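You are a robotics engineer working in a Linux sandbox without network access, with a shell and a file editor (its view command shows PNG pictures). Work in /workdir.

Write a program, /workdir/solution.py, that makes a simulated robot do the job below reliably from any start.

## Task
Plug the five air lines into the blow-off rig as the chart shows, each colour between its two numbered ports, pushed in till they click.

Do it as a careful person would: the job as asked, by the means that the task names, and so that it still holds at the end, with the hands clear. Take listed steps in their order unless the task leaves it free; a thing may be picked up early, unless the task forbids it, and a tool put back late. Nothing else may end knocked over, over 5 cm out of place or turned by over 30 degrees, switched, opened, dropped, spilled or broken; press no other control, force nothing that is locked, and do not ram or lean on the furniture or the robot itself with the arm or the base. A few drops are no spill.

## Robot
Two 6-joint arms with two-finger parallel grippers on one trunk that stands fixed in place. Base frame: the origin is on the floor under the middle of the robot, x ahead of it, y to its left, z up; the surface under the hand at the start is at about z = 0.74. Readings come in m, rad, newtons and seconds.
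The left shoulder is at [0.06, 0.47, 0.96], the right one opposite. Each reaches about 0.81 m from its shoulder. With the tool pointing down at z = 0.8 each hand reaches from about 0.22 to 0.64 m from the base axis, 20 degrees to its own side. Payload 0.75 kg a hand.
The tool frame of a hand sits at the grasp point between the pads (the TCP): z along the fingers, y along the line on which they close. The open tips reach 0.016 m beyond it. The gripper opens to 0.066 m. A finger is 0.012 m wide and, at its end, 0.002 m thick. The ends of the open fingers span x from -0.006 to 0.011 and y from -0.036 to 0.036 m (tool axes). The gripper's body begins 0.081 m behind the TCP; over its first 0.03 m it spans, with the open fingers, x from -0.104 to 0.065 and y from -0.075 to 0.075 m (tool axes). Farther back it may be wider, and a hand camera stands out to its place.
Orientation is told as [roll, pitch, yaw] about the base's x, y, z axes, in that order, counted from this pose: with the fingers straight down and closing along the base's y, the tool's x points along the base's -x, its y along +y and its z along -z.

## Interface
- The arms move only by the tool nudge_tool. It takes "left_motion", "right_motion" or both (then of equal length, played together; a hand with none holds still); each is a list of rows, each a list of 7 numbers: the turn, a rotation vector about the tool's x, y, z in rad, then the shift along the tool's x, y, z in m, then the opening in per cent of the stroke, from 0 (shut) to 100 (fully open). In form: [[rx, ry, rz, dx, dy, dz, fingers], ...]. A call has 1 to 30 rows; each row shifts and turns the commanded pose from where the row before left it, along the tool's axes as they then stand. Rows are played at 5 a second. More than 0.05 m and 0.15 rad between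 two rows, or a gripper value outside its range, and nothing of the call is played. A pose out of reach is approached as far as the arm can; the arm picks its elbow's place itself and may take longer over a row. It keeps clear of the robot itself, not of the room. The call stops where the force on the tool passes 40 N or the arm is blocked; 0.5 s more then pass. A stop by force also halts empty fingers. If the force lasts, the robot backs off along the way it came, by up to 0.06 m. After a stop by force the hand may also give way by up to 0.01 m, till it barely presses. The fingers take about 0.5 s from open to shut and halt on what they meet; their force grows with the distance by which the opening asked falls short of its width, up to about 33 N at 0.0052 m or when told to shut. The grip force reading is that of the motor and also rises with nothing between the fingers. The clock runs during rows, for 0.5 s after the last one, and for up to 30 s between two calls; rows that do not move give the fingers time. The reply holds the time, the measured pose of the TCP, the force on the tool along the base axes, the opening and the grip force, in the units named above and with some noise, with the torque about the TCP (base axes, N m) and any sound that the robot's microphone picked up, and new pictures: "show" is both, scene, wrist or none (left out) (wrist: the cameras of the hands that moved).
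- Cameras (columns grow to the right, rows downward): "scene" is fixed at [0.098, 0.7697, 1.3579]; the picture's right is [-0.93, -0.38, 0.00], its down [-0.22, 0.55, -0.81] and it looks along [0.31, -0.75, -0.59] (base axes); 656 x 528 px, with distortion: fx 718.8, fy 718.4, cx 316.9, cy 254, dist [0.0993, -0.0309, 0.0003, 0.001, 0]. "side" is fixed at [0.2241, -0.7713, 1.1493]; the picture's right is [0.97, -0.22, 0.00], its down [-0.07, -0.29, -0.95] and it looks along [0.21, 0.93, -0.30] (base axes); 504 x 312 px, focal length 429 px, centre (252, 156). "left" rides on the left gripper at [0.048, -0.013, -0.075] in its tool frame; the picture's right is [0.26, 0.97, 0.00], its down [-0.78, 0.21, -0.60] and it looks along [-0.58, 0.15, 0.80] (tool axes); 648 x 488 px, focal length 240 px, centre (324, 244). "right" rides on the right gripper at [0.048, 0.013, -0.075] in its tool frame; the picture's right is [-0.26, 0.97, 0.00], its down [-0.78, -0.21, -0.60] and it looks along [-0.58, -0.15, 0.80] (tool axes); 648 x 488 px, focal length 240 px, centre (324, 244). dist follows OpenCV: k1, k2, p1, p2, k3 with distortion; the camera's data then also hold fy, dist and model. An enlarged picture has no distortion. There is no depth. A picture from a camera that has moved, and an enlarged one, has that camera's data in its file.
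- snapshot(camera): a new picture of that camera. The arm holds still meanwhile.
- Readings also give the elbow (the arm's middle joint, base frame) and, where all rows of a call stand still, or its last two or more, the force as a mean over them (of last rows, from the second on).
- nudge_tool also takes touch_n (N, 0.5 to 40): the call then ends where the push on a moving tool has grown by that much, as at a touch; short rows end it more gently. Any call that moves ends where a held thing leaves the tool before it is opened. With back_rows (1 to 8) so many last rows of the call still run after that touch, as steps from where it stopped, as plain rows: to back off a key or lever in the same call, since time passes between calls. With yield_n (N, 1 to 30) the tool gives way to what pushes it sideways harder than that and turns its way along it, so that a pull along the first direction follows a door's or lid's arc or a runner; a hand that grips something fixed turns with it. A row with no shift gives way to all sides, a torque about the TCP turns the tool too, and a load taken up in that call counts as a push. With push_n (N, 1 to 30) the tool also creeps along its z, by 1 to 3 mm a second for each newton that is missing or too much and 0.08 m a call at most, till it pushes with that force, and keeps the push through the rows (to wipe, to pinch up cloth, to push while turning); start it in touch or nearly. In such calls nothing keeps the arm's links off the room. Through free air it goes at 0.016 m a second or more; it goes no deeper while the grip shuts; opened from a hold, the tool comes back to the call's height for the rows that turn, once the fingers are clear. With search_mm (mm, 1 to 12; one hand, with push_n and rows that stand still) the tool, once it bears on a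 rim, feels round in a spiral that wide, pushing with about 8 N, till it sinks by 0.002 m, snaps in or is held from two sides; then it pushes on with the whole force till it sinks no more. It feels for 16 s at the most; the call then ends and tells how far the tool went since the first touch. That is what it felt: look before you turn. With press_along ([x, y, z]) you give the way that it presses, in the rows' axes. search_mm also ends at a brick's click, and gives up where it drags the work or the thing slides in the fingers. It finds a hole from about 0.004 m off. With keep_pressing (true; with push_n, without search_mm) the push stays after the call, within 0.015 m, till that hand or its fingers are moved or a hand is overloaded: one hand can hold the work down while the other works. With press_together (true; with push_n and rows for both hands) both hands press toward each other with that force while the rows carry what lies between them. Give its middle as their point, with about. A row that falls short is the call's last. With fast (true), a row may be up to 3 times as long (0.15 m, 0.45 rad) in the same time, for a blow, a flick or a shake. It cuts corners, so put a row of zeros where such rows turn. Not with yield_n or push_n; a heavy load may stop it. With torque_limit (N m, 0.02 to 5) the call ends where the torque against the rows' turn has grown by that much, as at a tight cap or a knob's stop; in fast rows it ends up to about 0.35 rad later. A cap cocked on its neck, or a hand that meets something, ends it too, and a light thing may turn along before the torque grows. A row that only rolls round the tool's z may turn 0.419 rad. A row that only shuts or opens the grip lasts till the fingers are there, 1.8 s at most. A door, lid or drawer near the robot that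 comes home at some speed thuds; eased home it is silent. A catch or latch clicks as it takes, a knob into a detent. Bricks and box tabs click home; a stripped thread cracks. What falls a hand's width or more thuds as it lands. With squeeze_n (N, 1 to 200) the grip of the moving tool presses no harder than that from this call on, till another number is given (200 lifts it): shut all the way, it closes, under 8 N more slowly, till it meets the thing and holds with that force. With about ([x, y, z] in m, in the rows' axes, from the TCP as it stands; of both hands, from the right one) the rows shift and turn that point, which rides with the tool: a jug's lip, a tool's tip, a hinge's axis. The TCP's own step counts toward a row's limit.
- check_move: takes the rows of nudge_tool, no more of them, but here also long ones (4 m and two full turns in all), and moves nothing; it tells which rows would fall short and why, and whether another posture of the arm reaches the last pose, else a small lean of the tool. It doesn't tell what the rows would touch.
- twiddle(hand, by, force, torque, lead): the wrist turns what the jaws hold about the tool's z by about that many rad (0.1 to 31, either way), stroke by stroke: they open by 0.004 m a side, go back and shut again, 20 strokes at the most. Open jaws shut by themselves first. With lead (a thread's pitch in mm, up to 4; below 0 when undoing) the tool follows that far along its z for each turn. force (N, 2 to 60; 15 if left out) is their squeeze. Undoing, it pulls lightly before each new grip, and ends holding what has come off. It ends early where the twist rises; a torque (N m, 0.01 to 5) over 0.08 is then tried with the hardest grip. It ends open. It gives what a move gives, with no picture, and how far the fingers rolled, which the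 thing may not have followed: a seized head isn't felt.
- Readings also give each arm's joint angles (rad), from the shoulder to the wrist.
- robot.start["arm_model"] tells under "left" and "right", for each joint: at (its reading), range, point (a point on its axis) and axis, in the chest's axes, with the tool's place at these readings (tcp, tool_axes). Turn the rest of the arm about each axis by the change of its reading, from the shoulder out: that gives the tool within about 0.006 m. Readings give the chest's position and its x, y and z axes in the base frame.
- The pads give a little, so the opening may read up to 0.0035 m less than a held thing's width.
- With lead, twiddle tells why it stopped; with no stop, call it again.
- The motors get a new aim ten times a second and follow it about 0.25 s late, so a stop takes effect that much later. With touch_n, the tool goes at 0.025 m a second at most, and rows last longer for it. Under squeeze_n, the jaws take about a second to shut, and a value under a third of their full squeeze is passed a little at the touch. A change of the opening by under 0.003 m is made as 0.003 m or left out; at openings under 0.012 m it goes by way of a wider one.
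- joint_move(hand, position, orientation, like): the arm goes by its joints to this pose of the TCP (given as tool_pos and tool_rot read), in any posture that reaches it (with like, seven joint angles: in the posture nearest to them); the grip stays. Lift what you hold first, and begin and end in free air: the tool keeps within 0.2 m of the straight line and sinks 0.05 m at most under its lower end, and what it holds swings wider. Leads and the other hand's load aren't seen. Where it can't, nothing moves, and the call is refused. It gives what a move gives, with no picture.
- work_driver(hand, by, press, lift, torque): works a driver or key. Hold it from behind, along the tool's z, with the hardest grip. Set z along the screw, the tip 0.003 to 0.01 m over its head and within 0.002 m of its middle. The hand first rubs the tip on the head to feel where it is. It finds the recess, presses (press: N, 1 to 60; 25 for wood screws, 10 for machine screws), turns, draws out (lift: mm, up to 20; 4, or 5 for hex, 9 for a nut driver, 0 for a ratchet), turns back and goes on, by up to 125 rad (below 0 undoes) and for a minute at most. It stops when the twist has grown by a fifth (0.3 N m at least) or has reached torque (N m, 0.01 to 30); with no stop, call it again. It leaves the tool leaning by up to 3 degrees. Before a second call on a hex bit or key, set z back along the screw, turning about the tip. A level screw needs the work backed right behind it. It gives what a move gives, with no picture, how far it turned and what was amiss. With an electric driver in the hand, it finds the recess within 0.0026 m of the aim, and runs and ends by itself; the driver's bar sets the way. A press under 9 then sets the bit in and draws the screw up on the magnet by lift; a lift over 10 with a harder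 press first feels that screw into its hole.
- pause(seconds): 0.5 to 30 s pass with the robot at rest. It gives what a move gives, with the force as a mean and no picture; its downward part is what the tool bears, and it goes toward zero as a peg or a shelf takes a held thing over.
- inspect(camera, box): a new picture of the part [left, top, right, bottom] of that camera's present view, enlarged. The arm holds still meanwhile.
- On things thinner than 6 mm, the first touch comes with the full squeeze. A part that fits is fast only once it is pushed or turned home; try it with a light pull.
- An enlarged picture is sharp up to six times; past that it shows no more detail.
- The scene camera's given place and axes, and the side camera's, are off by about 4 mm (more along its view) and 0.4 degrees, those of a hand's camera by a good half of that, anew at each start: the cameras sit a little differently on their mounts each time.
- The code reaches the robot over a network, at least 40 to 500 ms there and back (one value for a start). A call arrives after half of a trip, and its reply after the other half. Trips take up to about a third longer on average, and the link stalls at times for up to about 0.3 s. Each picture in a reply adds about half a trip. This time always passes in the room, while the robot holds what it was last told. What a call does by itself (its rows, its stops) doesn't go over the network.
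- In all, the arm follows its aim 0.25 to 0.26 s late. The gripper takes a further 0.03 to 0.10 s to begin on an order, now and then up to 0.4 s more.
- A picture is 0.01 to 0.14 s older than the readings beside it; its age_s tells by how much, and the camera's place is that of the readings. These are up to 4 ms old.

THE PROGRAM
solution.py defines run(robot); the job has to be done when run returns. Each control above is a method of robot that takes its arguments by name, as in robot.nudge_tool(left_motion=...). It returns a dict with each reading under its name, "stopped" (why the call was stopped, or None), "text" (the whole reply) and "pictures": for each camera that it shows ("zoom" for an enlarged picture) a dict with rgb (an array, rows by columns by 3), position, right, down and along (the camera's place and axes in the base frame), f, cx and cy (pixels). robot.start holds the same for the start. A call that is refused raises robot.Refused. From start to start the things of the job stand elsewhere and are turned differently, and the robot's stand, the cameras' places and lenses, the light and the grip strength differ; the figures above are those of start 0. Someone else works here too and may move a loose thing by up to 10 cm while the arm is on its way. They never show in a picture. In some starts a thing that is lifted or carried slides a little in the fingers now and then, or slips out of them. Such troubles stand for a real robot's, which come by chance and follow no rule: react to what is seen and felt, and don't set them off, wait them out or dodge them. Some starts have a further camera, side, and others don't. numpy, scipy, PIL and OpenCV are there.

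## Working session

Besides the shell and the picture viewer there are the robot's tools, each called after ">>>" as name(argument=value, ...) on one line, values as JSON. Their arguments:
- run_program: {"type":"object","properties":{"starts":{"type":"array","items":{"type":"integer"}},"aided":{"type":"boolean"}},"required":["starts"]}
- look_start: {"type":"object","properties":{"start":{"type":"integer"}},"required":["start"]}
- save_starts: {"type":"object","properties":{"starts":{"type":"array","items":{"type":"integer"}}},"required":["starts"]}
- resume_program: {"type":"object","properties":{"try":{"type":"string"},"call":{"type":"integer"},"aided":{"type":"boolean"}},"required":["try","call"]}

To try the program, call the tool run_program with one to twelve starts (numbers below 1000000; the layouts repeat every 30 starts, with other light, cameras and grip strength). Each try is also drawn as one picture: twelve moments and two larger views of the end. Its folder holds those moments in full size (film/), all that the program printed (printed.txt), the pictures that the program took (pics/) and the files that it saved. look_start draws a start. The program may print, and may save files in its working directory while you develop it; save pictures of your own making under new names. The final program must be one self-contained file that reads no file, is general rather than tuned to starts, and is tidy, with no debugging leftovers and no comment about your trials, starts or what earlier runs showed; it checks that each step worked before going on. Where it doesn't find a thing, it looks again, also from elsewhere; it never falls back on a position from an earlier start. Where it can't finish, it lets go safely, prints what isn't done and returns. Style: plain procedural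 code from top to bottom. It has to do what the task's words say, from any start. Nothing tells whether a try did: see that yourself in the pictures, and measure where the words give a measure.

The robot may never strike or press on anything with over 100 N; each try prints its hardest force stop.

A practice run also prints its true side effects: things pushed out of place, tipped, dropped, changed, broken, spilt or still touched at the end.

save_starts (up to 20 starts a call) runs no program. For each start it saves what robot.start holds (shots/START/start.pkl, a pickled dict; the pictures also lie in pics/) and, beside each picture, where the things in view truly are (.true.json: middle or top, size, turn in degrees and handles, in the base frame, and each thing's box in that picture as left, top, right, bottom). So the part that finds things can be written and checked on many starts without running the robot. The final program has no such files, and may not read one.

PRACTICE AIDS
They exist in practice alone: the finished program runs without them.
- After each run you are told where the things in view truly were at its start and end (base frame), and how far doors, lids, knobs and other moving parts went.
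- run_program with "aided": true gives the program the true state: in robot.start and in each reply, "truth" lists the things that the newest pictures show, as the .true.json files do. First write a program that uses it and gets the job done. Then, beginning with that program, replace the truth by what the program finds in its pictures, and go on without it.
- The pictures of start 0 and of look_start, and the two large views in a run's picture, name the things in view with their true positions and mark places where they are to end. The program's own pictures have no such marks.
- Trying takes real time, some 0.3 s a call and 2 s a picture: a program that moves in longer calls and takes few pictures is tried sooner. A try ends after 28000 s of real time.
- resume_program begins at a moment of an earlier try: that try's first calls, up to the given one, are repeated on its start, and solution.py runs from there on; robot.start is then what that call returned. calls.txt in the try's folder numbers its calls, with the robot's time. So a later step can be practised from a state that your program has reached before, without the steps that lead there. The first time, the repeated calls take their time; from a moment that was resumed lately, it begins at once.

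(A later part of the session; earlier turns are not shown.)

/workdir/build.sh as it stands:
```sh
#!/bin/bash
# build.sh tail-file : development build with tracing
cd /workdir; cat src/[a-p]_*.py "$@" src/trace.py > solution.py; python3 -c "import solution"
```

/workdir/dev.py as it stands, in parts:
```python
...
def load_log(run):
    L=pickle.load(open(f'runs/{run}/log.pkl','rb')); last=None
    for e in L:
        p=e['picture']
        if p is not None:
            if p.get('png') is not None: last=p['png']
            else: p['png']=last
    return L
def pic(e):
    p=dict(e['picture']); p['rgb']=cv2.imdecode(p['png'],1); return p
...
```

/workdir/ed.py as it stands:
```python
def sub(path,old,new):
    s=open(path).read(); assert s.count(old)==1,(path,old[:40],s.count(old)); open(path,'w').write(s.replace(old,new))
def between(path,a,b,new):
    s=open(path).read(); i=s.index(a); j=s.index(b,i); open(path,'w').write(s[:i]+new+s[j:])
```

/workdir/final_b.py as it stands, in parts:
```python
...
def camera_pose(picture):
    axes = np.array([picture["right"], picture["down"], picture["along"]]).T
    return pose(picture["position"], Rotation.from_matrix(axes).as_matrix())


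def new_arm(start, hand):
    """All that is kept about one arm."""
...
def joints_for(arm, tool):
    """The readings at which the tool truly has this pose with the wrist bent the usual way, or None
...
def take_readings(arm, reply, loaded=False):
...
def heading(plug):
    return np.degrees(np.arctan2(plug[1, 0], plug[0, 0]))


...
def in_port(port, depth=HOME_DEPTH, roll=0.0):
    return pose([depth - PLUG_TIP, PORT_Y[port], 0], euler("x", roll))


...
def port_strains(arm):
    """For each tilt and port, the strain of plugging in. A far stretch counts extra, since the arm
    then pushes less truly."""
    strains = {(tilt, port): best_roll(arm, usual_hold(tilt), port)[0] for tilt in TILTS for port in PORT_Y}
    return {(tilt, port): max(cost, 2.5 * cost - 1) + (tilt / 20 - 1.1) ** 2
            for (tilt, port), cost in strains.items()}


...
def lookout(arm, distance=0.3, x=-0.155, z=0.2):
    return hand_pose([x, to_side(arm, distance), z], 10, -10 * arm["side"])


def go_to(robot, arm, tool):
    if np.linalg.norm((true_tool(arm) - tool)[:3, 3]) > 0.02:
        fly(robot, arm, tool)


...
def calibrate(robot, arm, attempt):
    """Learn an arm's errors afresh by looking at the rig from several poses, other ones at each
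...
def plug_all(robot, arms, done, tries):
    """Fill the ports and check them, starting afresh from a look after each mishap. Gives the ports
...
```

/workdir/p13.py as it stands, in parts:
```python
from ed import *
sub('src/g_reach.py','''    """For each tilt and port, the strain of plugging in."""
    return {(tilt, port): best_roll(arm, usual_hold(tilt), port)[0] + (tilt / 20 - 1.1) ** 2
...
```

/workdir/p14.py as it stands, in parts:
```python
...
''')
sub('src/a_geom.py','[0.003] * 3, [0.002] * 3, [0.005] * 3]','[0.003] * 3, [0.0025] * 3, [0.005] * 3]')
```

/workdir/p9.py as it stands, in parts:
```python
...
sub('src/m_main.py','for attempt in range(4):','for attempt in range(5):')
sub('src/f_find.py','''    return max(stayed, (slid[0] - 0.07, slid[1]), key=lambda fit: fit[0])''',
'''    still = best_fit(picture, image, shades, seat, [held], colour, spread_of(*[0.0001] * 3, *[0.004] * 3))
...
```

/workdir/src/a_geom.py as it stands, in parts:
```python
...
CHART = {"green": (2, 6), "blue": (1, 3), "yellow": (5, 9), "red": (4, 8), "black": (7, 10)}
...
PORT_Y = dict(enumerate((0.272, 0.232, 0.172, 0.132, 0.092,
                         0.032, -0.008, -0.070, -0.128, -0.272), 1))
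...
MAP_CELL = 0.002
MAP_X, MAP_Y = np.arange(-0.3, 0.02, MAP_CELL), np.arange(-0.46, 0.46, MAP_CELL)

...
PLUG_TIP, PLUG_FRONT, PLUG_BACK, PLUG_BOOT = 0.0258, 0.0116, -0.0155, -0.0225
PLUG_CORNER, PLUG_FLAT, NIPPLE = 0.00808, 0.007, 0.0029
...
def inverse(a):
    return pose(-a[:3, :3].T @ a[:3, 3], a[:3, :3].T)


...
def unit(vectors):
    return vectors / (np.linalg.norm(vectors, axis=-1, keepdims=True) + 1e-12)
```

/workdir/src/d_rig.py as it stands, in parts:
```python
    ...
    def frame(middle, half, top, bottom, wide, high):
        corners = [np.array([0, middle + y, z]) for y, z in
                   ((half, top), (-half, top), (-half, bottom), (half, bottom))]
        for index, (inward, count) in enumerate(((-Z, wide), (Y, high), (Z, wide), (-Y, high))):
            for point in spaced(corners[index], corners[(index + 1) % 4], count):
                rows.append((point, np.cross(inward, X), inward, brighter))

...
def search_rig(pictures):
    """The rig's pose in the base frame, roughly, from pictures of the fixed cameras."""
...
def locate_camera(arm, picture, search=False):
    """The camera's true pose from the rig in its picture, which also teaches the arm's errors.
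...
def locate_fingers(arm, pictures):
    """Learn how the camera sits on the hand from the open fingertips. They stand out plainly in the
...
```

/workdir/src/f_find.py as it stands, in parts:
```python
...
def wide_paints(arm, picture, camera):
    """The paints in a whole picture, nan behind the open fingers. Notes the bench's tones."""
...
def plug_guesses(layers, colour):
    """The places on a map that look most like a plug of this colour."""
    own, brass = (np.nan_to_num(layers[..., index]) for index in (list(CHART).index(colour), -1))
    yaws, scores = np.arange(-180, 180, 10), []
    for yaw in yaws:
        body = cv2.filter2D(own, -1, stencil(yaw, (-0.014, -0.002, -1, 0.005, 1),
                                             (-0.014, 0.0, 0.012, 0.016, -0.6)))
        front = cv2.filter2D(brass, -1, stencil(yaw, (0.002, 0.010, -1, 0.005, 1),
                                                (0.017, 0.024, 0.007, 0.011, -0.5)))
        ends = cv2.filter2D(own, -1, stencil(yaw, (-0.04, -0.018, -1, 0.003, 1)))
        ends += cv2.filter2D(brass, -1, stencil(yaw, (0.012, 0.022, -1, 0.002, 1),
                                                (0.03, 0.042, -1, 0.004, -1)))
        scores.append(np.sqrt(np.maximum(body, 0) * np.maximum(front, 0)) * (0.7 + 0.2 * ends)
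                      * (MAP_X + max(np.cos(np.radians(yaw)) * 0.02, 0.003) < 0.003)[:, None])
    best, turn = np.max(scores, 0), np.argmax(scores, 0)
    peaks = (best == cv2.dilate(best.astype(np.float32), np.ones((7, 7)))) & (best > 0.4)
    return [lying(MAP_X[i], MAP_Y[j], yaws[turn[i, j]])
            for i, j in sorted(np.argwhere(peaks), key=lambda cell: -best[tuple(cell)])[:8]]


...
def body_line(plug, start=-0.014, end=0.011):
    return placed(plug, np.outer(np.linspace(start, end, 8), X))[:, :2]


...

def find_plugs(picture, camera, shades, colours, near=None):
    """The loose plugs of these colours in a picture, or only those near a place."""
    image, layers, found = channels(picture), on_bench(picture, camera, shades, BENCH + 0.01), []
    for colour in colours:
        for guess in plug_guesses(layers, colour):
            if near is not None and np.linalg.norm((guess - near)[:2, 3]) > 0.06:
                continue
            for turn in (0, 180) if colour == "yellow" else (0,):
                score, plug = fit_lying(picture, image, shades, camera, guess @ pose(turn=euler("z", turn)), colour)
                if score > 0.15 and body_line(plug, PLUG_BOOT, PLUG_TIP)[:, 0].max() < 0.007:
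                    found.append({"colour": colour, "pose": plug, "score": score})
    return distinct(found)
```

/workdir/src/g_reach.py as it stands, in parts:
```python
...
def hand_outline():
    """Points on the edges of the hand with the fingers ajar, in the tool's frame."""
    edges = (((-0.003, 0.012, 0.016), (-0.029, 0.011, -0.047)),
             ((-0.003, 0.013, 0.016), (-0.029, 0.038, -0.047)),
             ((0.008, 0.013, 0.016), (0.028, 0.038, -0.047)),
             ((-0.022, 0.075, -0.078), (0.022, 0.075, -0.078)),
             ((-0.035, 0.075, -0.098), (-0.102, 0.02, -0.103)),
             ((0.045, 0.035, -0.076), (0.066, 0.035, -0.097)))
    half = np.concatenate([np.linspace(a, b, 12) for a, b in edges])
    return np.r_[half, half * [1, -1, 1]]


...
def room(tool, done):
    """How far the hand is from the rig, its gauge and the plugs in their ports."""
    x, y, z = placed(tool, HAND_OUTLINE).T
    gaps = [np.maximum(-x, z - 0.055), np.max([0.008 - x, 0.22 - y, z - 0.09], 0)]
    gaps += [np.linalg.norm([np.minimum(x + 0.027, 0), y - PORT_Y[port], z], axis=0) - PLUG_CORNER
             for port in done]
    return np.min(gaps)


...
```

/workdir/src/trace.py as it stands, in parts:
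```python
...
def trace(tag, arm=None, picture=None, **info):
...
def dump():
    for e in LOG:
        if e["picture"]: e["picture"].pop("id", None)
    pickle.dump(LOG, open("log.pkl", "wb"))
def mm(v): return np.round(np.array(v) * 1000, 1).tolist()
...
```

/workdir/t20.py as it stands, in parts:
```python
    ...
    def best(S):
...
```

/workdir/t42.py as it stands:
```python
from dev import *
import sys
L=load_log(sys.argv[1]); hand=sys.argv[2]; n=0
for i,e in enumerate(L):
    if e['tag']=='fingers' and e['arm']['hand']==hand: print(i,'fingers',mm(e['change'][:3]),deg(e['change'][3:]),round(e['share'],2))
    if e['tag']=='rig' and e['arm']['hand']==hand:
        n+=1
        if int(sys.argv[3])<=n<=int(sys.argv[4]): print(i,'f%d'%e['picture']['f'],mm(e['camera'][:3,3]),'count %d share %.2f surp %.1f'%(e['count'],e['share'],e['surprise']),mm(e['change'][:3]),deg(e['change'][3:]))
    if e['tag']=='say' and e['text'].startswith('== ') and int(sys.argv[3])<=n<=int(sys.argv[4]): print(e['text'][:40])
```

View /workdir/v/a.png

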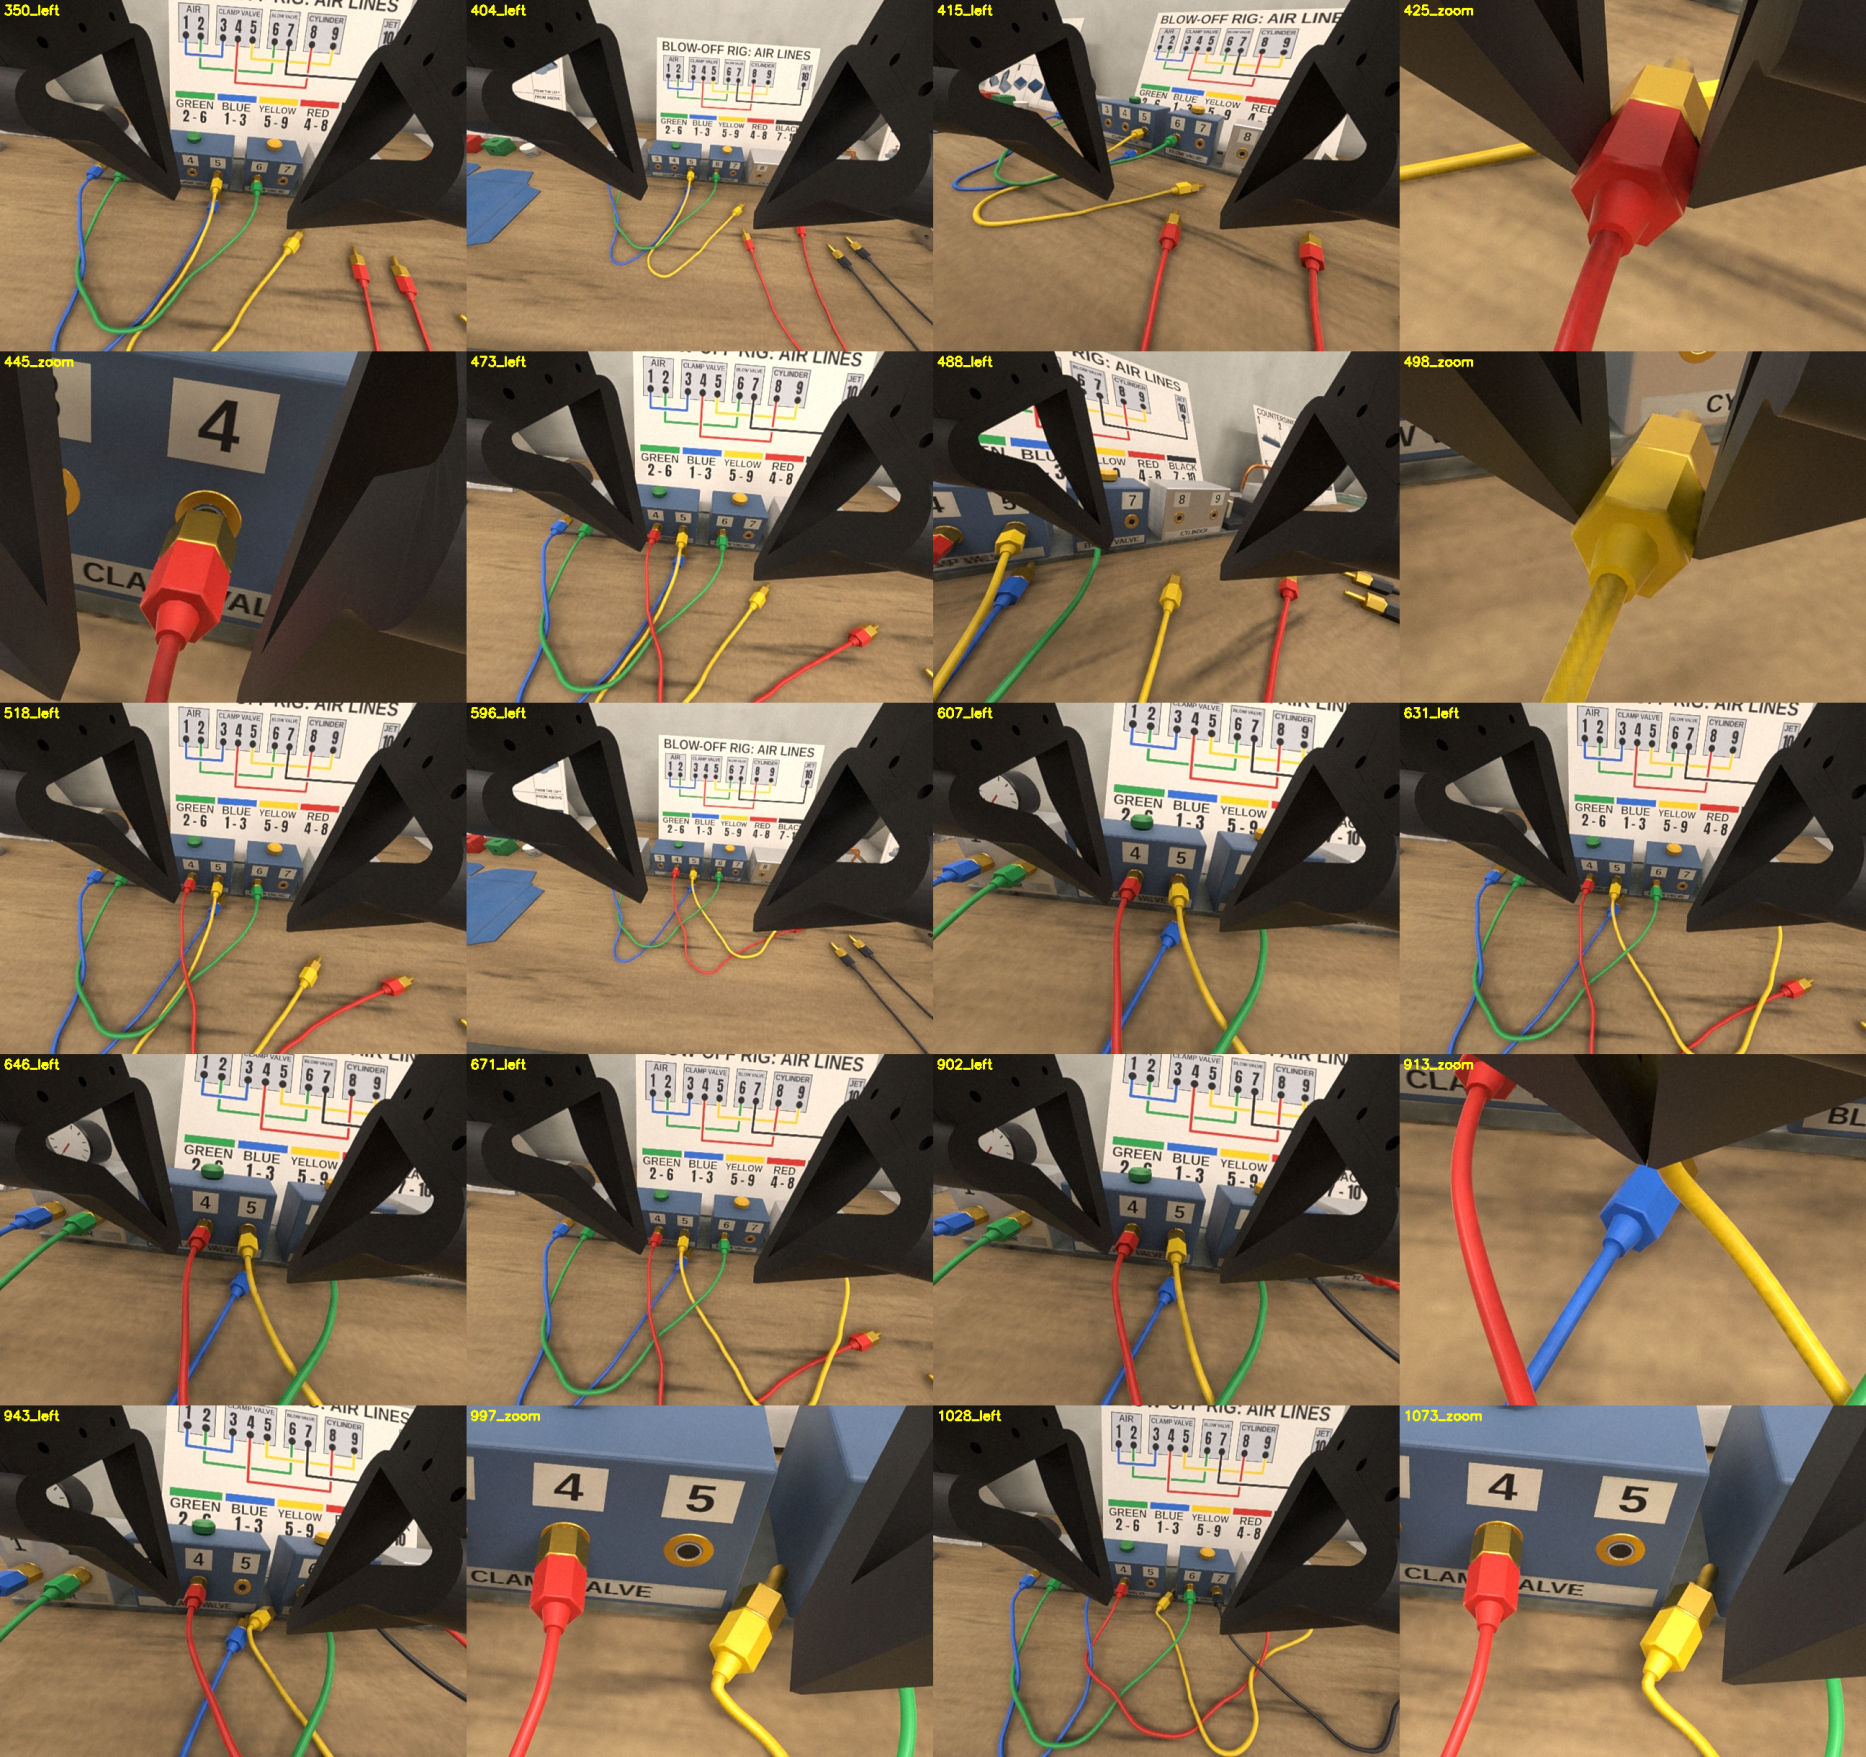

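```bash
cd /workdir; cat > p15.py <<'E'
from ed import *
sub('src/g_reach.py','''    """Points on the edges of the hand with the fingers ajar, in the tool's frame."""
    edges = (((-0.003, 0.012, 0.016), (-0.029, 0.011, -0.047)),
''','''    """Points on the edges of the hand with the fingers shut or ajar, in the tool's frame."""
    edges = (((-0.003, 0.002, 0.016), (-0.029, 0.002, -0.047)),
             ((-0.003, 0.012, 0.016), (-0.029, 0.011, -0.047)),
''')
sub('src/g_reach.py','''    """How far the hand is from the rig, its gauge and the plugs in their ports."""''','''    """How far the hand, coming from above, stays from the rig, its gauge and the plugs in their ports."""''')
sub('src/g_reach.py','''    gaps += [np.linalg.norm([np.minimum(x + 0.027, 0), y - PORT_Y[port], z], axis=0) - PLUG_CORNER
             for port in done]''','''    gaps += [np.linalg.norm([np.minimum(x + 0.027, 0), y - PORT_Y[port], np.maximum(z, 0)], axis=0)
             - PLUG_CORNER for port in done]''')
E
python3 p15.py; ./build.sh
cat > t78.py <<'E'
import json,sys,glob,pickle
from dev import *
from PIL import Image
def load(run,name):
    p=json.load(open(f'runs/{run}/pics/{name}.json')); p['rgb']=np.array(Image.open(f'runs/{run}/pics/{name}.png').convert('RGB')); return p
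run='036_start154'; st=pickle.load(open('shots/154/start.pkl','rb'))
rig,score=search_rig([st['pictures'][k] for k in ('scene','side')]); out=[]
for hand,names in (('left','005 009 012 014 017 1018 1020 1028 1030 1038 1040 1042 1048 1050 1058 1060 943'),('right','021 024 027 029 032 1021 1023 1025 1033 1035 1051 1053')):
    arm=new_arm(st,hand); arm['base']=inverse(rig); ps=[]
    for i,n in enumerate(names.split()):
        p=load(run,n+'_'+hand); arm['joints']=joints_for(arm,arm['base']@camera_pose(p)@inverse(arm['seat']))
        cam,share=locate_camera(arm,p,search=i<2); ps.append(p)
        if i==4: locate_fingers(arm,ps)
        if i>4: out.append((n,dict(arm),p,cam)); print(n,hand,mm(cam[:3,3]),round(share,2))
pickle.dump(out,open('gap.pkl','wb'))
E
python3 t78.py
```

```text
1018 left [-213.1, 62.7, 260.1] 0.58
1020 left [-214.0, 301.4, 268.2] 0.45
1028 left [-190.2, 64.1, 186.0] 0.64
1030 left [-189.4, 200.0, 175.3] 0.58
1038 left [-119.9, 18.5, 123.8] 0.61
1040 left [-111.6, -2.3, 142.8] 0.64
1042 left [-123.9, 99.2, 139.9] 0.62
1048 left [-215.5, 63.4, 258.0] 0.6
1050 left [-218.0, 300.3, 265.2] 0.51
1058 left [-189.4, 65.2, 184.2] 0.63
1060 left [-190.8, 201.3, 175.2] 0.59
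943 left [-136.2, 113.0, 81.9] 0.55
1021 right [-216.1, -292.7, 272.7] 0.5
1023 right [-188.2, -52.7, 183.2] 0.51
1025 right [-189.3, -189.0, 173.0] 0.55
1033 right [-309.0, -53.6, 273.2] 0.58
1035 right [-258.9, -350.1, 265.3] 0.52
1051 right [-216.4, -292.5, 271.1] 0.5
1053 right [-188.2, -51.8, 186.0] 0.42
```

```bash
cd /workdir; cat > p16.py <<'E'
from ed import *
sub('src/a_geom.py','np.arange(-0.3, 0.02, MAP_CELL)','np.arange(-0.3, 0.04, MAP_CELL)')
sub('src/f_find.py','''                      * (MAP_X + max(np.cos(np.radians(yaw)) * 0.02, 0.003) < 0.003)[:, None])''','''                      * (MAP_X < 0.004)[:, None])''')
sub('src/f_find.py','''key=lambda cell: -best[tuple(cell)])[:8]]''','''key=lambda cell: -best[tuple(cell)])[:12]]''')
sub('src/f_find.py','''                if score > 0.15 and body_line(plug, PLUG_BOOT, PLUG_TIP)[:, 0].max() < 0.007:
''','''                if score > 0.15:
''')
E
cp -r src src_bak7; python3 p16.py; ./build.sh
cat > t79.py <<'E'
from dev import *
for n,arm,p,cam in pickle.load(open('gap.pkl','rb')):
    f=find_plugs(p,cam,wide_paints(arm,p,cam),list(CHART))
    print(n,[(o['colour'],round(o['score'],2),np.round(o['pose'][:3,3]*1000).astype(int).tolist(),int(heading(o['pose']))) for o in f])
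E
python3 t79.py
```

```text
1018 [('yellow', np.float64(0.57), [-2, 66, -32], -27)]
1020 []
1028 [('yellow', np.float64(0.62), [-2, 66, -31], -28)]
1030 []
1038 [('yellow', np.float64(0.58), [-13, 66, -21], 163)]
1040 [('yellow', np.float64(0.58), [-14, 65, -19], 167)]
1042 [('yellow', np.float64(0.56), [-4, 66, -30], -30)]
1048 [('yellow', np.float64(0.56), [-2, 66, -32], -26), ('yellow', np.float64(0.16), [-34, 69, -32], 26)]
1050 []
1058 [('yellow', np.float64(0.64), [-2, 66, -32], -29)]
1060 []
943 [('yellow', np.float64(0.43), [-12, 70, -24], -37), ('blue', np.float64(0.35), [-24, 92, -33], -23)]
1021 []
1023 [('yellow', np.float64(0.4), [-11, -129, -3], -4)]
1025 [('yellow', np.float64(0.54), [-10, -128, -1], -2)]
1033 [('yellow', np.float64(0.4), [0, 67, -32], -14), ('yellow', np.float64(0.31), [7, -136, -32], -179), ('yellow', np.float64(0.2), [-70, -76, -32], 121), ('yellow', np.float64(0.2), [-39, -116, -32], -51), ('yellow', np.float64(0.17), [-134, -29, -32], 171)]
1035 [('yellow', np.float64(0.19), [-151, -2, -32], 160)]
1051 []
1053 [('yellow', np.float64(0.25), [-12, -130, -4], -2), ('yellow', np.float64(0.23), [1, -139, -31], -175)]
```

```bash
cd /workdir; cat > t80.py <<'E'
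from dev import *
import glob,sys
from multiprocessing import Pool
def one(run):
    L=load_log(run); rig=[e for e in L if e['tag']=='base'][-1]['rig']; out=[]
    S=[e for e in L if e['tag']=='survey']
    for i,e in list(enumerate(S))[::2]:
        p=pic(e); arm=dict(e['arm']); cam=e['camera']
        f=find_plugs(p,cam,wide_paints(arm,p,cam),list(CHART))
        for o in f:
            if body_line(o['pose'], PLUG_BOOT, PLUG_TIP)[:, 0].max() >= 0.007:
                out.append((run,i,o['colour'],round(float(o['score']),2),np.round(o['pose'][:3,3]*1000).astype(int).tolist(),int(heading(o['pose']))))
    return len(S[::2]),out
runs=sorted(d.split('/')[-1] for d in glob.glob('runs/031_*'))
with Pool(4) as P: R=P.map(one,runs)
print(sum(r[0] for r in R),sum(len(r[1]) for r in R))
A=[o for r in R for o in r[1]]; pickle.dump(A,open('false.pkl','wb'))
for o in sorted(A,key=lambda o:-o[3]):
    if o[4][2]<-20 and o[3]>0.25: print(o)
E
nproc; time python3 t80.py | head -40
```

```text
2
Still running in the background as job /tmp/bash_jobs.1000/fcfb9bb10188 (pid 9437).
```

```bash
cat /tmp/bash_jobs.1000/fcfb9bb10188/stdout /tmp/bash_jobs.1000/fcfb9bb10188/stderr
```

```text
2
233 48
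('031_start58', 32, 'yellow', 0.44, [10, 102, -32], 1)
('031_start56', 34, 'yellow', 0.41, [9, -136, -32], -1)
('031_start72', 6, 'yellow', 0.41, [10, 97, -32], 0)
('031_start58', 12, 'yellow', 0.4, [11, 102, -32], 0)
('031_start65', 16, 'yellow', 0.4, [13, 81, -32], -6)
('031_start87', 24, 'yellow', 0.4, [-1, -136, -32], -179)
('031_start56', 28, 'yellow', 0.38, [10, 98, -32], 1)
('031_start72', 18, 'yellow', 0.38, [10, 96, -32], -1)
('031_start72', 24, 'yellow', 0.36, [9, 96, -32], 0)
('031_start38', 38, 'yellow', 0.34, [0, -139, -32], 179)
('031_start59', 30, 'yellow', 0.34, [-1, -137, -32], -179)
('031_start38', 10, 'yellow', 0.33, [8, 94, -32], -2)
('031_start85', 30, 'yellow', 0.33, [5, -122, -24], -2)
('031_start87', 30, 'yellow', 0.33, [-2, -135, -32], 179)
('031_start65', 22, 'yellow', 0.32, [13, 81, -32], -6)
('031_start65', 28, 'yellow', 0.31, [14, 82, -32], -10)
('031_start38', 20, 'yellow', 0.29, [1, 93, -26], -1)

real	15m42.889s
user	30m2.636s
sys	0m8.233s
```

```bash
cd /workdir; cat > p17.py <<'E'
from ed import *
sub('src/f_find.py','''                if score > 0.15:
''','''                if score > 0.15 and loose(plug, score, colour, camera):
''')
sub('src/f_find.py','''def find_plugs(picture''','''def loose(plug, score, colour, camera):
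    """Whether a finding is a loose plug. One that reaches in between the rig's blocks has to show
    plainly and must not be in line with a port, since it would then be the plug in that port."""
    sight = unit((plug - camera)[:3, 3])
    aside = min(np.linalg.norm(np.cross(sight, (in_port(port) - camera)[:3, 3])) for port in CHART[colour])
    return body_line(plug, PLUG_BOOT, PLUG_TIP)[:, 0].max() < 0.007 or score > 0.3 and aside > 0.018


def find_plugs(picture''')
E
python3 p17.py; ./build.sh; python3 t79.py | cut -c1-170; cat resume_tail.py; grep -n "snapshot\|inspect" runs/036_start154/calls.txt | awk '{print $1}' | cut -d: -f1 | tr '\n' ' ' | cut -c1-1500; echo; sed -n '285,305p;925,965p' runs/036_start154/calls.txt | tr '\n' ';'
```

```text
1018 [('yellow', np.float64(0.57), [-2, 66, -32], -27)]
1020 []
1028 [('yellow', np.float64(0.62), [-2, 66, -31], -28)]
1030 []
1038 [('yellow', np.float64(0.58), [-13, 66, -21], 163)]
1040 [('yellow', np.float64(0.58), [-14, 65, -19], 167)]
1042 [('yellow', np.float64(0.56), [-4, 66, -30], -30)]
1048 [('yellow', np.float64(0.56), [-2, 66, -32], -26), ('yellow', np.float64(0.16), [-34, 69, -32], 26)]
1050 []
1058 [('yellow', np.float64(0.64), [-2, 66, -32], -29)]
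1060 []
943 [('yellow', np.float64(0.43), [-12, 70, -24], -37), ('blue', np.float64(0.35), [-24, 92, -33], -23)]
1021 []
1023 [('yellow', np.float64(0.19), [-13, -128, -6], 154)]
1025 [('yellow', np.float64(0.31), [-21, -126, -6], -178)]
1033 [('yellow', np.float64(0.4), [0, 67, -32], -14), ('yellow', np.float64(0.2), [-70, -76, -32], 121), ('yellow', np.float64(0.2), [-39, -116, -32], -51), ('yellow', np
1035 [('yellow', np.float64(0.19), [-151, -2, -32], 160)]
1051 []
1053 []


def run(robot):
    import glob, os
    cfg = eval(open("/workdir/resume.txt").read())
    e = [e for e in pickle.load(open("/workdir/runs/%s/log.pkl" % cfg["run"], "rb")) if e["tag"] == "turn"][cfg["turn"]]
    arms, done, tries = e["arms"], e["done"], e["tries"]
    lens = pickle.load(open("/workdir/shots/0/start.pkl", "rb"))["pictures"]
    for arm in arms:
        arm["reply"], arm["lens"] = robot.start, lens[arm["hand"]]
        arm["strains"] = port_strains(arm)
    TURN[0] = cfg["turn"] - 1
    if cfg.get("only"):
        move = dict(e["move"], arm=arms[0])
        trace_turn(arms, e["shares"], done, e["clutter"], tries, move)
        make_move(robot, move, e["shares"][move["port"]], done)
    else:
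        print(plug_all(robot, arms, done, tries))
4 6 8 10 12 15 17 19 21 23 26 28 29 31 43 45 48 51 64 80 82 83 85 97 99 102 105 117 133 135 136 138 140 143 145 148 150 153 155 157 167 169 172 175 186 202 204 205 207 209 212 214 217 219 222 224 226 236 238 241 244 257 274 276 277 279 295 297 298 300 302 305 307 310 312 315 317 320 331 340 342 343 345 347 350 352 355 357 360 362 365 375 377 380 383 395 411 413 414 416 418 421 423 426 428 431 433 435 445 454 456 457 459 461 464 466 469 471 474 476 479 490 492 495 498 508 525 527 528 530 532 535 537 540 542 545 547 550 564 566 567 569 571 574 576 579 581 584 586 588 602 604 605 607 609 612 614 617 619 622 624 627 637 639 642 645 657 673 675 676 678 680 683 685 688 690 693 695 697 707 709 712 715 727 743 745 746 748 750 753 755 758 760 763 765 767 777 779 782 785 796 814 816 817 819 821 824 826 829 831 834 836 839 850 855 857 858 860 862 865 867 870 872 875 877 879 891 893 896 899 911 927 928 930 931 932 935 953 955 956 958 960 963 965 968 970 973 975 977 982 984 985 987 989 992 994 997 999 1002 1003 1005 1006 1007 1009 1010 1013 1014 1016 1018 1020 1021 1023 1025 1028 1030 1033 1035 1038 1040 1043 1044 1046 1047 1048 1050 1051 1054 1055 1057 1059 1061 1062 1064 1066 1069 1071 1074 1076 1079 1081 1084 1085 1087 1088 1089 1091 1092 1095 1096 1098 

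285 702.5 s nudge_tool;286 703.9 s nudge_tool;287 705.4 s nudge_tool;288 706.8 s nudge_tool;289 708.3 s nudge_tool;290 710.3 s nudge_tool;291 711.5 s nudge_tool;292 713.1 s nudge_tool;293 714.8 s nudge_tool;294 717.6 s nudge_tool;295 717.9 s snapshot;296 726.3 s nudge_tool;297 726.6 s snapshot;298 730.8 s snapshot;299 739.1 s nudge_tool;300 739.5 s snapshot;301 747.3 s nudge_tool;302 747.6 s snapshot;303 757.2 s nudge_tool;304 760.0 s nudge_tool;305 760.3 s snapshot;925 2151.4 s nudge_tool;926 2153.4 s nudge_tool;927 2153.7 s inspect;928 2154.7 s inspect;929 2157.0 s nudge_tool;930 2157.3 s inspect;931 2158.2 s inspect;932 2159.2 s inspect;933 2161.7 s nudge_tool;934 2163.7 s nudge_tool;935 2164.0 s inspect;936 2165.4 s nudge_tool;937 2166.6 s nudge_tool;938 2167.8 s nudge_tool;939 2169.5 s nudge_tool;940 2170.7 s nudge_tool;941 2171.9 s nudge_tool;942 2173.3 s nudge_tool;943 2174.7 s nudge_tool;944 2176.1 s nudge_tool;945 2177.6 s nudge_tool;946 2178.8 s nudge_tool;947 2180.2 s nudge_tool;948 2182.1 s nudge_tool;949 2183.2 s nudge_tool;950 2184.6 s nudge_tool;951 2186.5 s nudge_tool;952 2188.7 s nudge_tool;953 2189.0 s snapshot;954 2196.9 s nudge_tool;955 2197.2 s snapshot;956 2200.7 s snapshot;957 2207.4 s nudge_tool;958 2207.7 s snapshot;959 2215.2 s nudge_tool;960 2215.6 s snapshot;961 2220.2 s nudge_tool;962 2223.0 s nudge_tool;963 2223.3 s snapshot;964 2229.4 s nudge_tool;965 2229.7 s snapshot;
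```

```bash
cd /workdir; cat > p18.py <<'E'
from ed import *
between('src/f_find.py','def loose(','def find_plugs(','''def loose(plug, score, colour, camera):
    """Whether a finding is a loose plug rather than the plug in a port. One that reaches in between
    the rig's blocks has to show plainly."""
    sight, clear = unit((plug - camera)[:3, 3]), body_line(plug, PLUG_BOOT, PLUG_TIP)[:, 0].max() < 0.007
    if any(np.linalg.norm(np.cross(sight, (in_port(port) - camera)[:3, 3])) < 0.018 for port in CHART[colour]):
        return clear and plug[0, 0] > 0
    return clear or score > 0.3


''')
E
python3 p18.py; grep -n "def find_plugs\|def loose" src/f_find.py
cat > resume_tail2.py <<'E'


def run(robot):
    cfg = eval(open("/workdir/resume.txt").read())
    st = pickle.load(open("/workdir/shots/%d/start.pkl" % cfg["start"], "rb"))
    arms = [new_arm(st, hand) for hand in ("left", "right")]
    rig = search_rig([p for n, p in st["pictures"].items() if n in ("scene", "side")])[0]
    trace("base", rig=rig)
    for arm in arms:
        arm["base"] = inverse(rig)
        take_readings(arm, robot.start); arm["aim"] = arm["joints"]
        go_to(robot, arm, lookout(arm))
    for arm in arms:
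        assert calibrate(robot, arm, 0)
        arm["strains"] = port_strains(arm)
    print(plug_all(robot, arms, set(cfg["done"]), dict.fromkeys(PORT_Y, 0)))
E
echo "dict(start=154, done=[1,2,3,4,6,7,8,9,10])" > resume.txt; ./build.sh resume_tail2.py; python3 t79.py | cut -c1-120 | sed -n '12,16p'
```

```text
211:def loose(plug, score, colour, camera):
220:def find_plugs(picture, camera, shades, colours, near=None):
943 [('yellow', np.float64(0.43), [-12, 70, -24], -37), ('blue', np.float64(0.35), [-24, 92, -33], -23)]
1021 []
1023 [('black', np.float64(0.16), [5, -125, -32], -91)]
1025 []
1033 [('yellow', np.float64(0.4), [0, 67, -32], -14), ('yellow', np.float64(0.2), [-70, -76, -32], 121), ('yellow', np.f
```

>>> resume_program(try="036_start154", call=953, aided=true)

```text
start 154: the program crashed; ended at 2219 s after 12 calls; force stops 15, the hardest at 40 N; side effects: none; picture: runs/038_start154/film.png
truly, at the start (base frame, m): green air line middle [0.355, 0.328, 0.743]; green air plug middle [0.475, 0.297, 0.747], turned 64.0 degrees; green air plug middle [0.454, 0.254, 0.747], turned 64.0 degrees; blue air line middle [0.385, 0.223, 0.743]; blue air plug middle [0.499, 0.178, 0.747], turned 58.0 degrees; blue air plug middle [0.474, 0.138, 0.747], turned 58.0 degrees; yellow air line middle [0.354, 0.056, 0.743]; yellow air plug middle [0.475, 0.037, 0.747], turned 70.0 degrees; yellow air plug middle [0.459, -0.008, 0.747], turned 70.0 degrees; red air line middle [0.317, -0.091, 0.743]; red air plug middle [0.44, -0.088, 0.747], turned 80.0 degrees; red air plug middle [0.432, -0.135, 0.747], turned 80.0 degrees; black air line middle [0.278, -0.258, 0.743]; black air plug middle [0.378, -0.186, 0.747], turned 114.0 degrees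; black air plug middle [0.398, -0.229, 0.747], turned 114.0 degrees; bored steel block middle [0.342, -0.385, 0.758], turned -87.0 degrees
truly, at the end (base frame, m): green air line middle [0.423, 0.153, 0.762]; green air plug middle [0.531, 0.24, 0.78], turned 90.0 degrees; green air plug middle [0.531, 0.04, 0.78], turned 89.0 degrees; blue air line middle [0.421, 0.201, 0.761]; blue air plug middle [0.531, 0.28, 0.78], turned 90.0 degrees; blue air plug middle [0.531, 0.18, 0.78], turned 90.0 degrees; yellow air line middle [0.439, -0.007, 0.756]; yellow air plug middle [0.537, 0.074, 0.754], turned 61.0 degrees; yellow air plug middle [0.531, -0.12, 0.78], turned 90.0 degrees; red air line middle [0.428, 0.055, 0.761]; red air plug middle [0.531, 0.14, 0.78], turned 89.0 degrees; red air plug middle [0.531, -0.062, 0.78], turned 90.0 degrees; black air line middle [0.434, -0.131, 0.761]; black air plug middle [0.531, 0.0, 0.78], turned 92.0 degrees; black air plug middle [0.531, -0.264, 0.78], turned 90.0 degrees; bored steel block middle [0.342, -0.385, 0.758], turned -87.0 degrees

Traceback (most recent call last):
  File "solution.py", line 1650, in run
    try: whole_job(Watch(robot))
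         ~~~~~~~~~^^^^^^^^^^^^^^
  File "solution.py", line 1610, in run
    assert calibrate(robot, arm, 0)
           ~~~~~~~~~^^^^^^^^^^^^^^^
AssertionError
```

```bash
cd /workdir; cat runs/038_start154/say.txt | head; python3 t42.py 038_start154 left 0 10; sed -i 's/assert calibrate(robot, arm, 0)/assert any(calibrate(robot, arm, a) for a in (4, 3, 2))/' resume_tail2.py; ./build.sh resume_tail2.py
```

```text
3 f240 [-220.7, 56.3, 241.5] count 203 share 0.56 surp 3.3 [2.8, -7.8, 1.0] [-1.7, 2.2, -0.4]
5 f240 [-198.4, 95.5, 91.6] count 190 share 0.64 surp 0.6 [0.0, 1.1, -0.2] [0.4, -0.1, 0.4]
7 f240 [-151.5, 49.2, 92.4] count 106 share 0.56 surp 1.0 [1.3, 0.0, 0.8] [-0.2, -0.1, 0.2]
9 f240 [-179.0, 128.2, 123.1] count 106 share 0.50 surp 0.6 [-0.6, -0.5, 0.3] [-0.1, 0.1, -0.1]
11 f240 [-154.0, 249.8, 95.0] count 63 share 0.43 surp 0.8 [-1.5, -0.5, 0.2] [-0.1, 0.0, -0.0]
```

>>> resume_program(try="036_start154", call=953, aided=true)

```text
start 154: the program ran to its end; ended at 2392 s after 115 calls; force stops 0; side effects: none; picture: runs/039_start154/film.png
truly, at the start (base frame, m): green air line middle [0.355, 0.328, 0.743]; green air plug middle [0.475, 0.297, 0.747], turned 64.0 degrees; green air plug middle [0.454, 0.254, 0.747], turned 64.0 degrees; blue air line middle [0.385, 0.223, 0.743]; blue air plug middle [0.499, 0.178, 0.747], turned 58.0 degrees; blue air plug middle [0.474, 0.138, 0.747], turned 58.0 degrees; yellow air line middle [0.354, 0.056, 0.743]; yellow air plug middle [0.475, 0.037, 0.747], turned 70.0 degrees; yellow air plug middle [0.459, -0.008, 0.747], turned 70.0 degrees; red air line middle [0.317, -0.091, 0.743]; red air plug middle [0.44, -0.088, 0.747], turned 80.0 degrees; red air plug middle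 [0.432, -0.135, 0.747], turned 80.0 degrees; black air line middle [0.278, -0.258, 0.743]; black air plug middle [0.378, -0.186, 0.747], turned 114.0 degrees; black air plug middle [0.398, -0.229, 0.747], turned 114.0 degrees; bored steel block middle [0.342, -0.385, 0.758], turned -87.0 degrees
truly, at the end (base frame, m): green air line middle [0.422, 0.147, 0.761]; green air plug middle [0.531, 0.24, 0.78], turned 90.0 degrees; green air plug middle [0.531, 0.04, 0.78], turned 89.0 degrees; blue air line middle [0.426, 0.191, 0.763]; blue air plug middle [0.531, 0.28, 0.78], turned 91.0 degrees; blue air plug middle [0.531, 0.18, 0.78], turned 90.0 degrees; yellow air line middle [0.44, -0.007, 0.76]; yellow air plug middle [0.531, 0.1, 0.78], turned 89.0 degrees; yellow air plug middle [0.531, -0.12, 0.78], turned 90.0 degrees; red air line middle [0.424, 0.046, 0.76]; red air plug middle [0.531, 0.14, 0.78], turned 89.0 degrees; red air plug middle [0.531, -0.062, 0.78], turned 90.0 degrees; black air line middle [0.434, -0.132, 0.761]; black air plug middle [0.531, 0.0, 0.78], turned 91.0 degrees; black air plug middle [0.531, -0.264, 0.78], turned 90.0 degrees; bored steel block middle [0.432, -0.395, 0.758], turned -174.0 degrees
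{1, 2, 3, 4, 5, 6, 7, 8, 9, 10}
```

```bash
cd /workdir; grep "^==\|TROUBLE\|hose" runs/039_start154/say.txt | cut -c1-150; echo "dict(start=154, done=[1,2,5,6])" > resume.txt
```

```text
== 0 yellow 5 left tug 25 0 [-2.0, 66.5, -32.3] -26 to [-123.2, 79.0, -2] cost 0.2 t 2259.1 call 31
 hose -6.0 0.0063
== 1 yellow 5 left plug 20 0 [-98.3, 76.2, -32.4] -24  cost 0.1 t 2296.8 call 51
== check
```

>>> resume_program(try="036_start154", call=274, aided=true)

```text
start 154: the program ran to its end; ended at 1403 s after 425 calls; force stops 0; side effects: none; picture: runs/040_start154/film.png
truly, at the start (base frame, m): green air line middle [0.355, 0.328, 0.743]; green air plug middle [0.475, 0.297, 0.747], turned 64.0 degrees; green air plug middle [0.454, 0.254, 0.747], turned 64.0 degrees; blue air line middle [0.385, 0.223, 0.743]; blue air plug middle [0.499, 0.178, 0.747], turned 58.0 degrees; blue air plug middle [0.474, 0.138, 0.747], turned 58.0 degrees; yellow air line middle [0.354, 0.056, 0.743]; yellow air plug middle [0.475, 0.037, 0.747], turned 70.0 degrees; yellow air plug middle [0.459, -0.008, 0.747], turned 70.0 degrees; red air line middle [0.317, -0.091, 0.743]; red air plug middle [0.44, -0.088, 0.747], turned 80.0 degrees; red air plug middle [0.432, -0.135, 0.747], turned 80.0 degrees; black air line middle [0.278, -0.258, 0.743]; black air plug middle [0.378, -0.186, 0.747], turned 114.0 degrees; black air plug middle [0.398, -0.229, 0.747], turned 114.0 degrees; bored steel block middle [0.342, -0.385, 0.758], turned -87.0 degrees
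truly, at the end (base frame, m): green air line middle [0.422, 0.145, 0.761]; green air plug middle [0.531, 0.24, 0.78], turned 90.0 degrees; green air plug middle [0.531, 0.04, 0.78], turned 89.0 degrees; blue air line middle [0.431, 0.184, 0.761]; blue air plug middle [0.531, 0.28, 0.78], turned 91.0 degrees; blue air plug middle [0.531, 0.18, 0.78], turned 90.0 degrees; yellow air line middle [0.436, 0.019, 0.76]; yellow air plug middle [0.531, 0.1, 0.78], turned 90.0 degrees; yellow air plug middle [0.531, -0.12, 0.78], turned 89.0 degrees; red air line middle [0.422, 0.041, 0.762]; red air plug middle [0.531, 0.14, 0.78], turned 90.0 degrees; red air plug middle [0.531, -0.062, 0.78], turned 89.0 degrees; black air line middle [0.434, -0.13, 0.761]; black air plug middle [0.531, 0.0, 0.78], turned 91.0 degrees; black air plug middle [0.532, -0.264, 0.78], turned 90.0 degrees; bored steel block middle [0.432, -0.395, 0.758], turned -174.0 degrees
{1, 2, 3, 4, 5, 6, 7, 8, 9, 10}
```

```bash
cd /workdir; grep "^==\|TROUBLE\|hose" runs/040_start154/say.txt | cut -c1-130; ./build.sh; cat summ.py
```

```text
== 0 blue 3 left tug 25 0 [-30.6, 112.1, -32.6] 0 to [-124.1, 113.2, -1] cost 1.0 t 727.5 call 28
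 hose -0.3 0.0056
== 1 blue 3 left plug 20 0 [-70.1, 76.2, -33.0] -31  cost 0.0 t 772.6 call 48
== 2 red 4 right lay 20 0 [-103.2, -95.1, -32.8] -9 to [-150.0, -32.0, 12] cost 0.6 t 713.5 call 103
== 3 red 4 left plug 25 0 [-147.8, -31.9, -32.8] 14  cost 0.4 t 865.4 call 127
== 4 yellow 9 left lay 30 0 [-80.4, -18.5, -32.1] -50 to [-110.0, -32.0, -31] cost 0.8 t 1003.0 call 179
== 5 yellow 9 right plug 15 0 [-107.0, -31.3, -32.4] -50  cost 0.7 t 913.7 call 204
== 6 red 8 right plug 25 0 [-113.6, -135.5, -32.3] -66  cost 0.1 t 1140.5 call 254
== 7 black 7 right plug 25 0 [-164.8, -194.0, -32.6] 24  cost 0.8 t 1221.5 call 306
== 8 black 10 right plug 20 0 [-140.0, -234.4, -32.8] -62  cost 0.0 t 1305.4 call 361
== check
import sys,re
for r in sys.argv[1:]:
    t=open(f'/workdir/runs/{r}/say.txt').read(); print(r)
    outs=[]
    for b in t.split('\n== ')[1:]:
        L=b.split('\n'); h=L[0].split(); out='check' if h[0]=='check' else f'{h[0]}:{h[2]}{h[3][0]}{h[5]}'+('/'+h[6] if h[6]!='0' else '')+(' '+h[4].upper() if h[4]!='plug' else '')
        prev=None; last=''
        for l in L[1:]:
            w=l.split()
            if not w: continue
            if w[0]=='port': out+=' P%s:%s/%s'%(w[1],w[2],w[3])
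            elif w[0]=='feed': prev='f'+w[1][1:-1]
            elif w[0].startswith('push'):
                if 'snap' in l: out+=' +'+w[0][4:]
                last=w[0][4:]+'@'+w[1][1:-1]
            elif w[0]=='NOCLICK': out+=' NO('+last+')'; last=''
            elif w[0] in('STOP','NOENTRY'): out+=' '+w[0]
            elif w[0]=='TROUBLE': out+=' !'+' '.join(w[2:])[:34]
            elif w[0]=='look': out+=' L'
            elif w[0]=='back' and prev: out+=' '+prev; prev=None
        outs.append(out)
    print('   '+' | '.join(outs))
```

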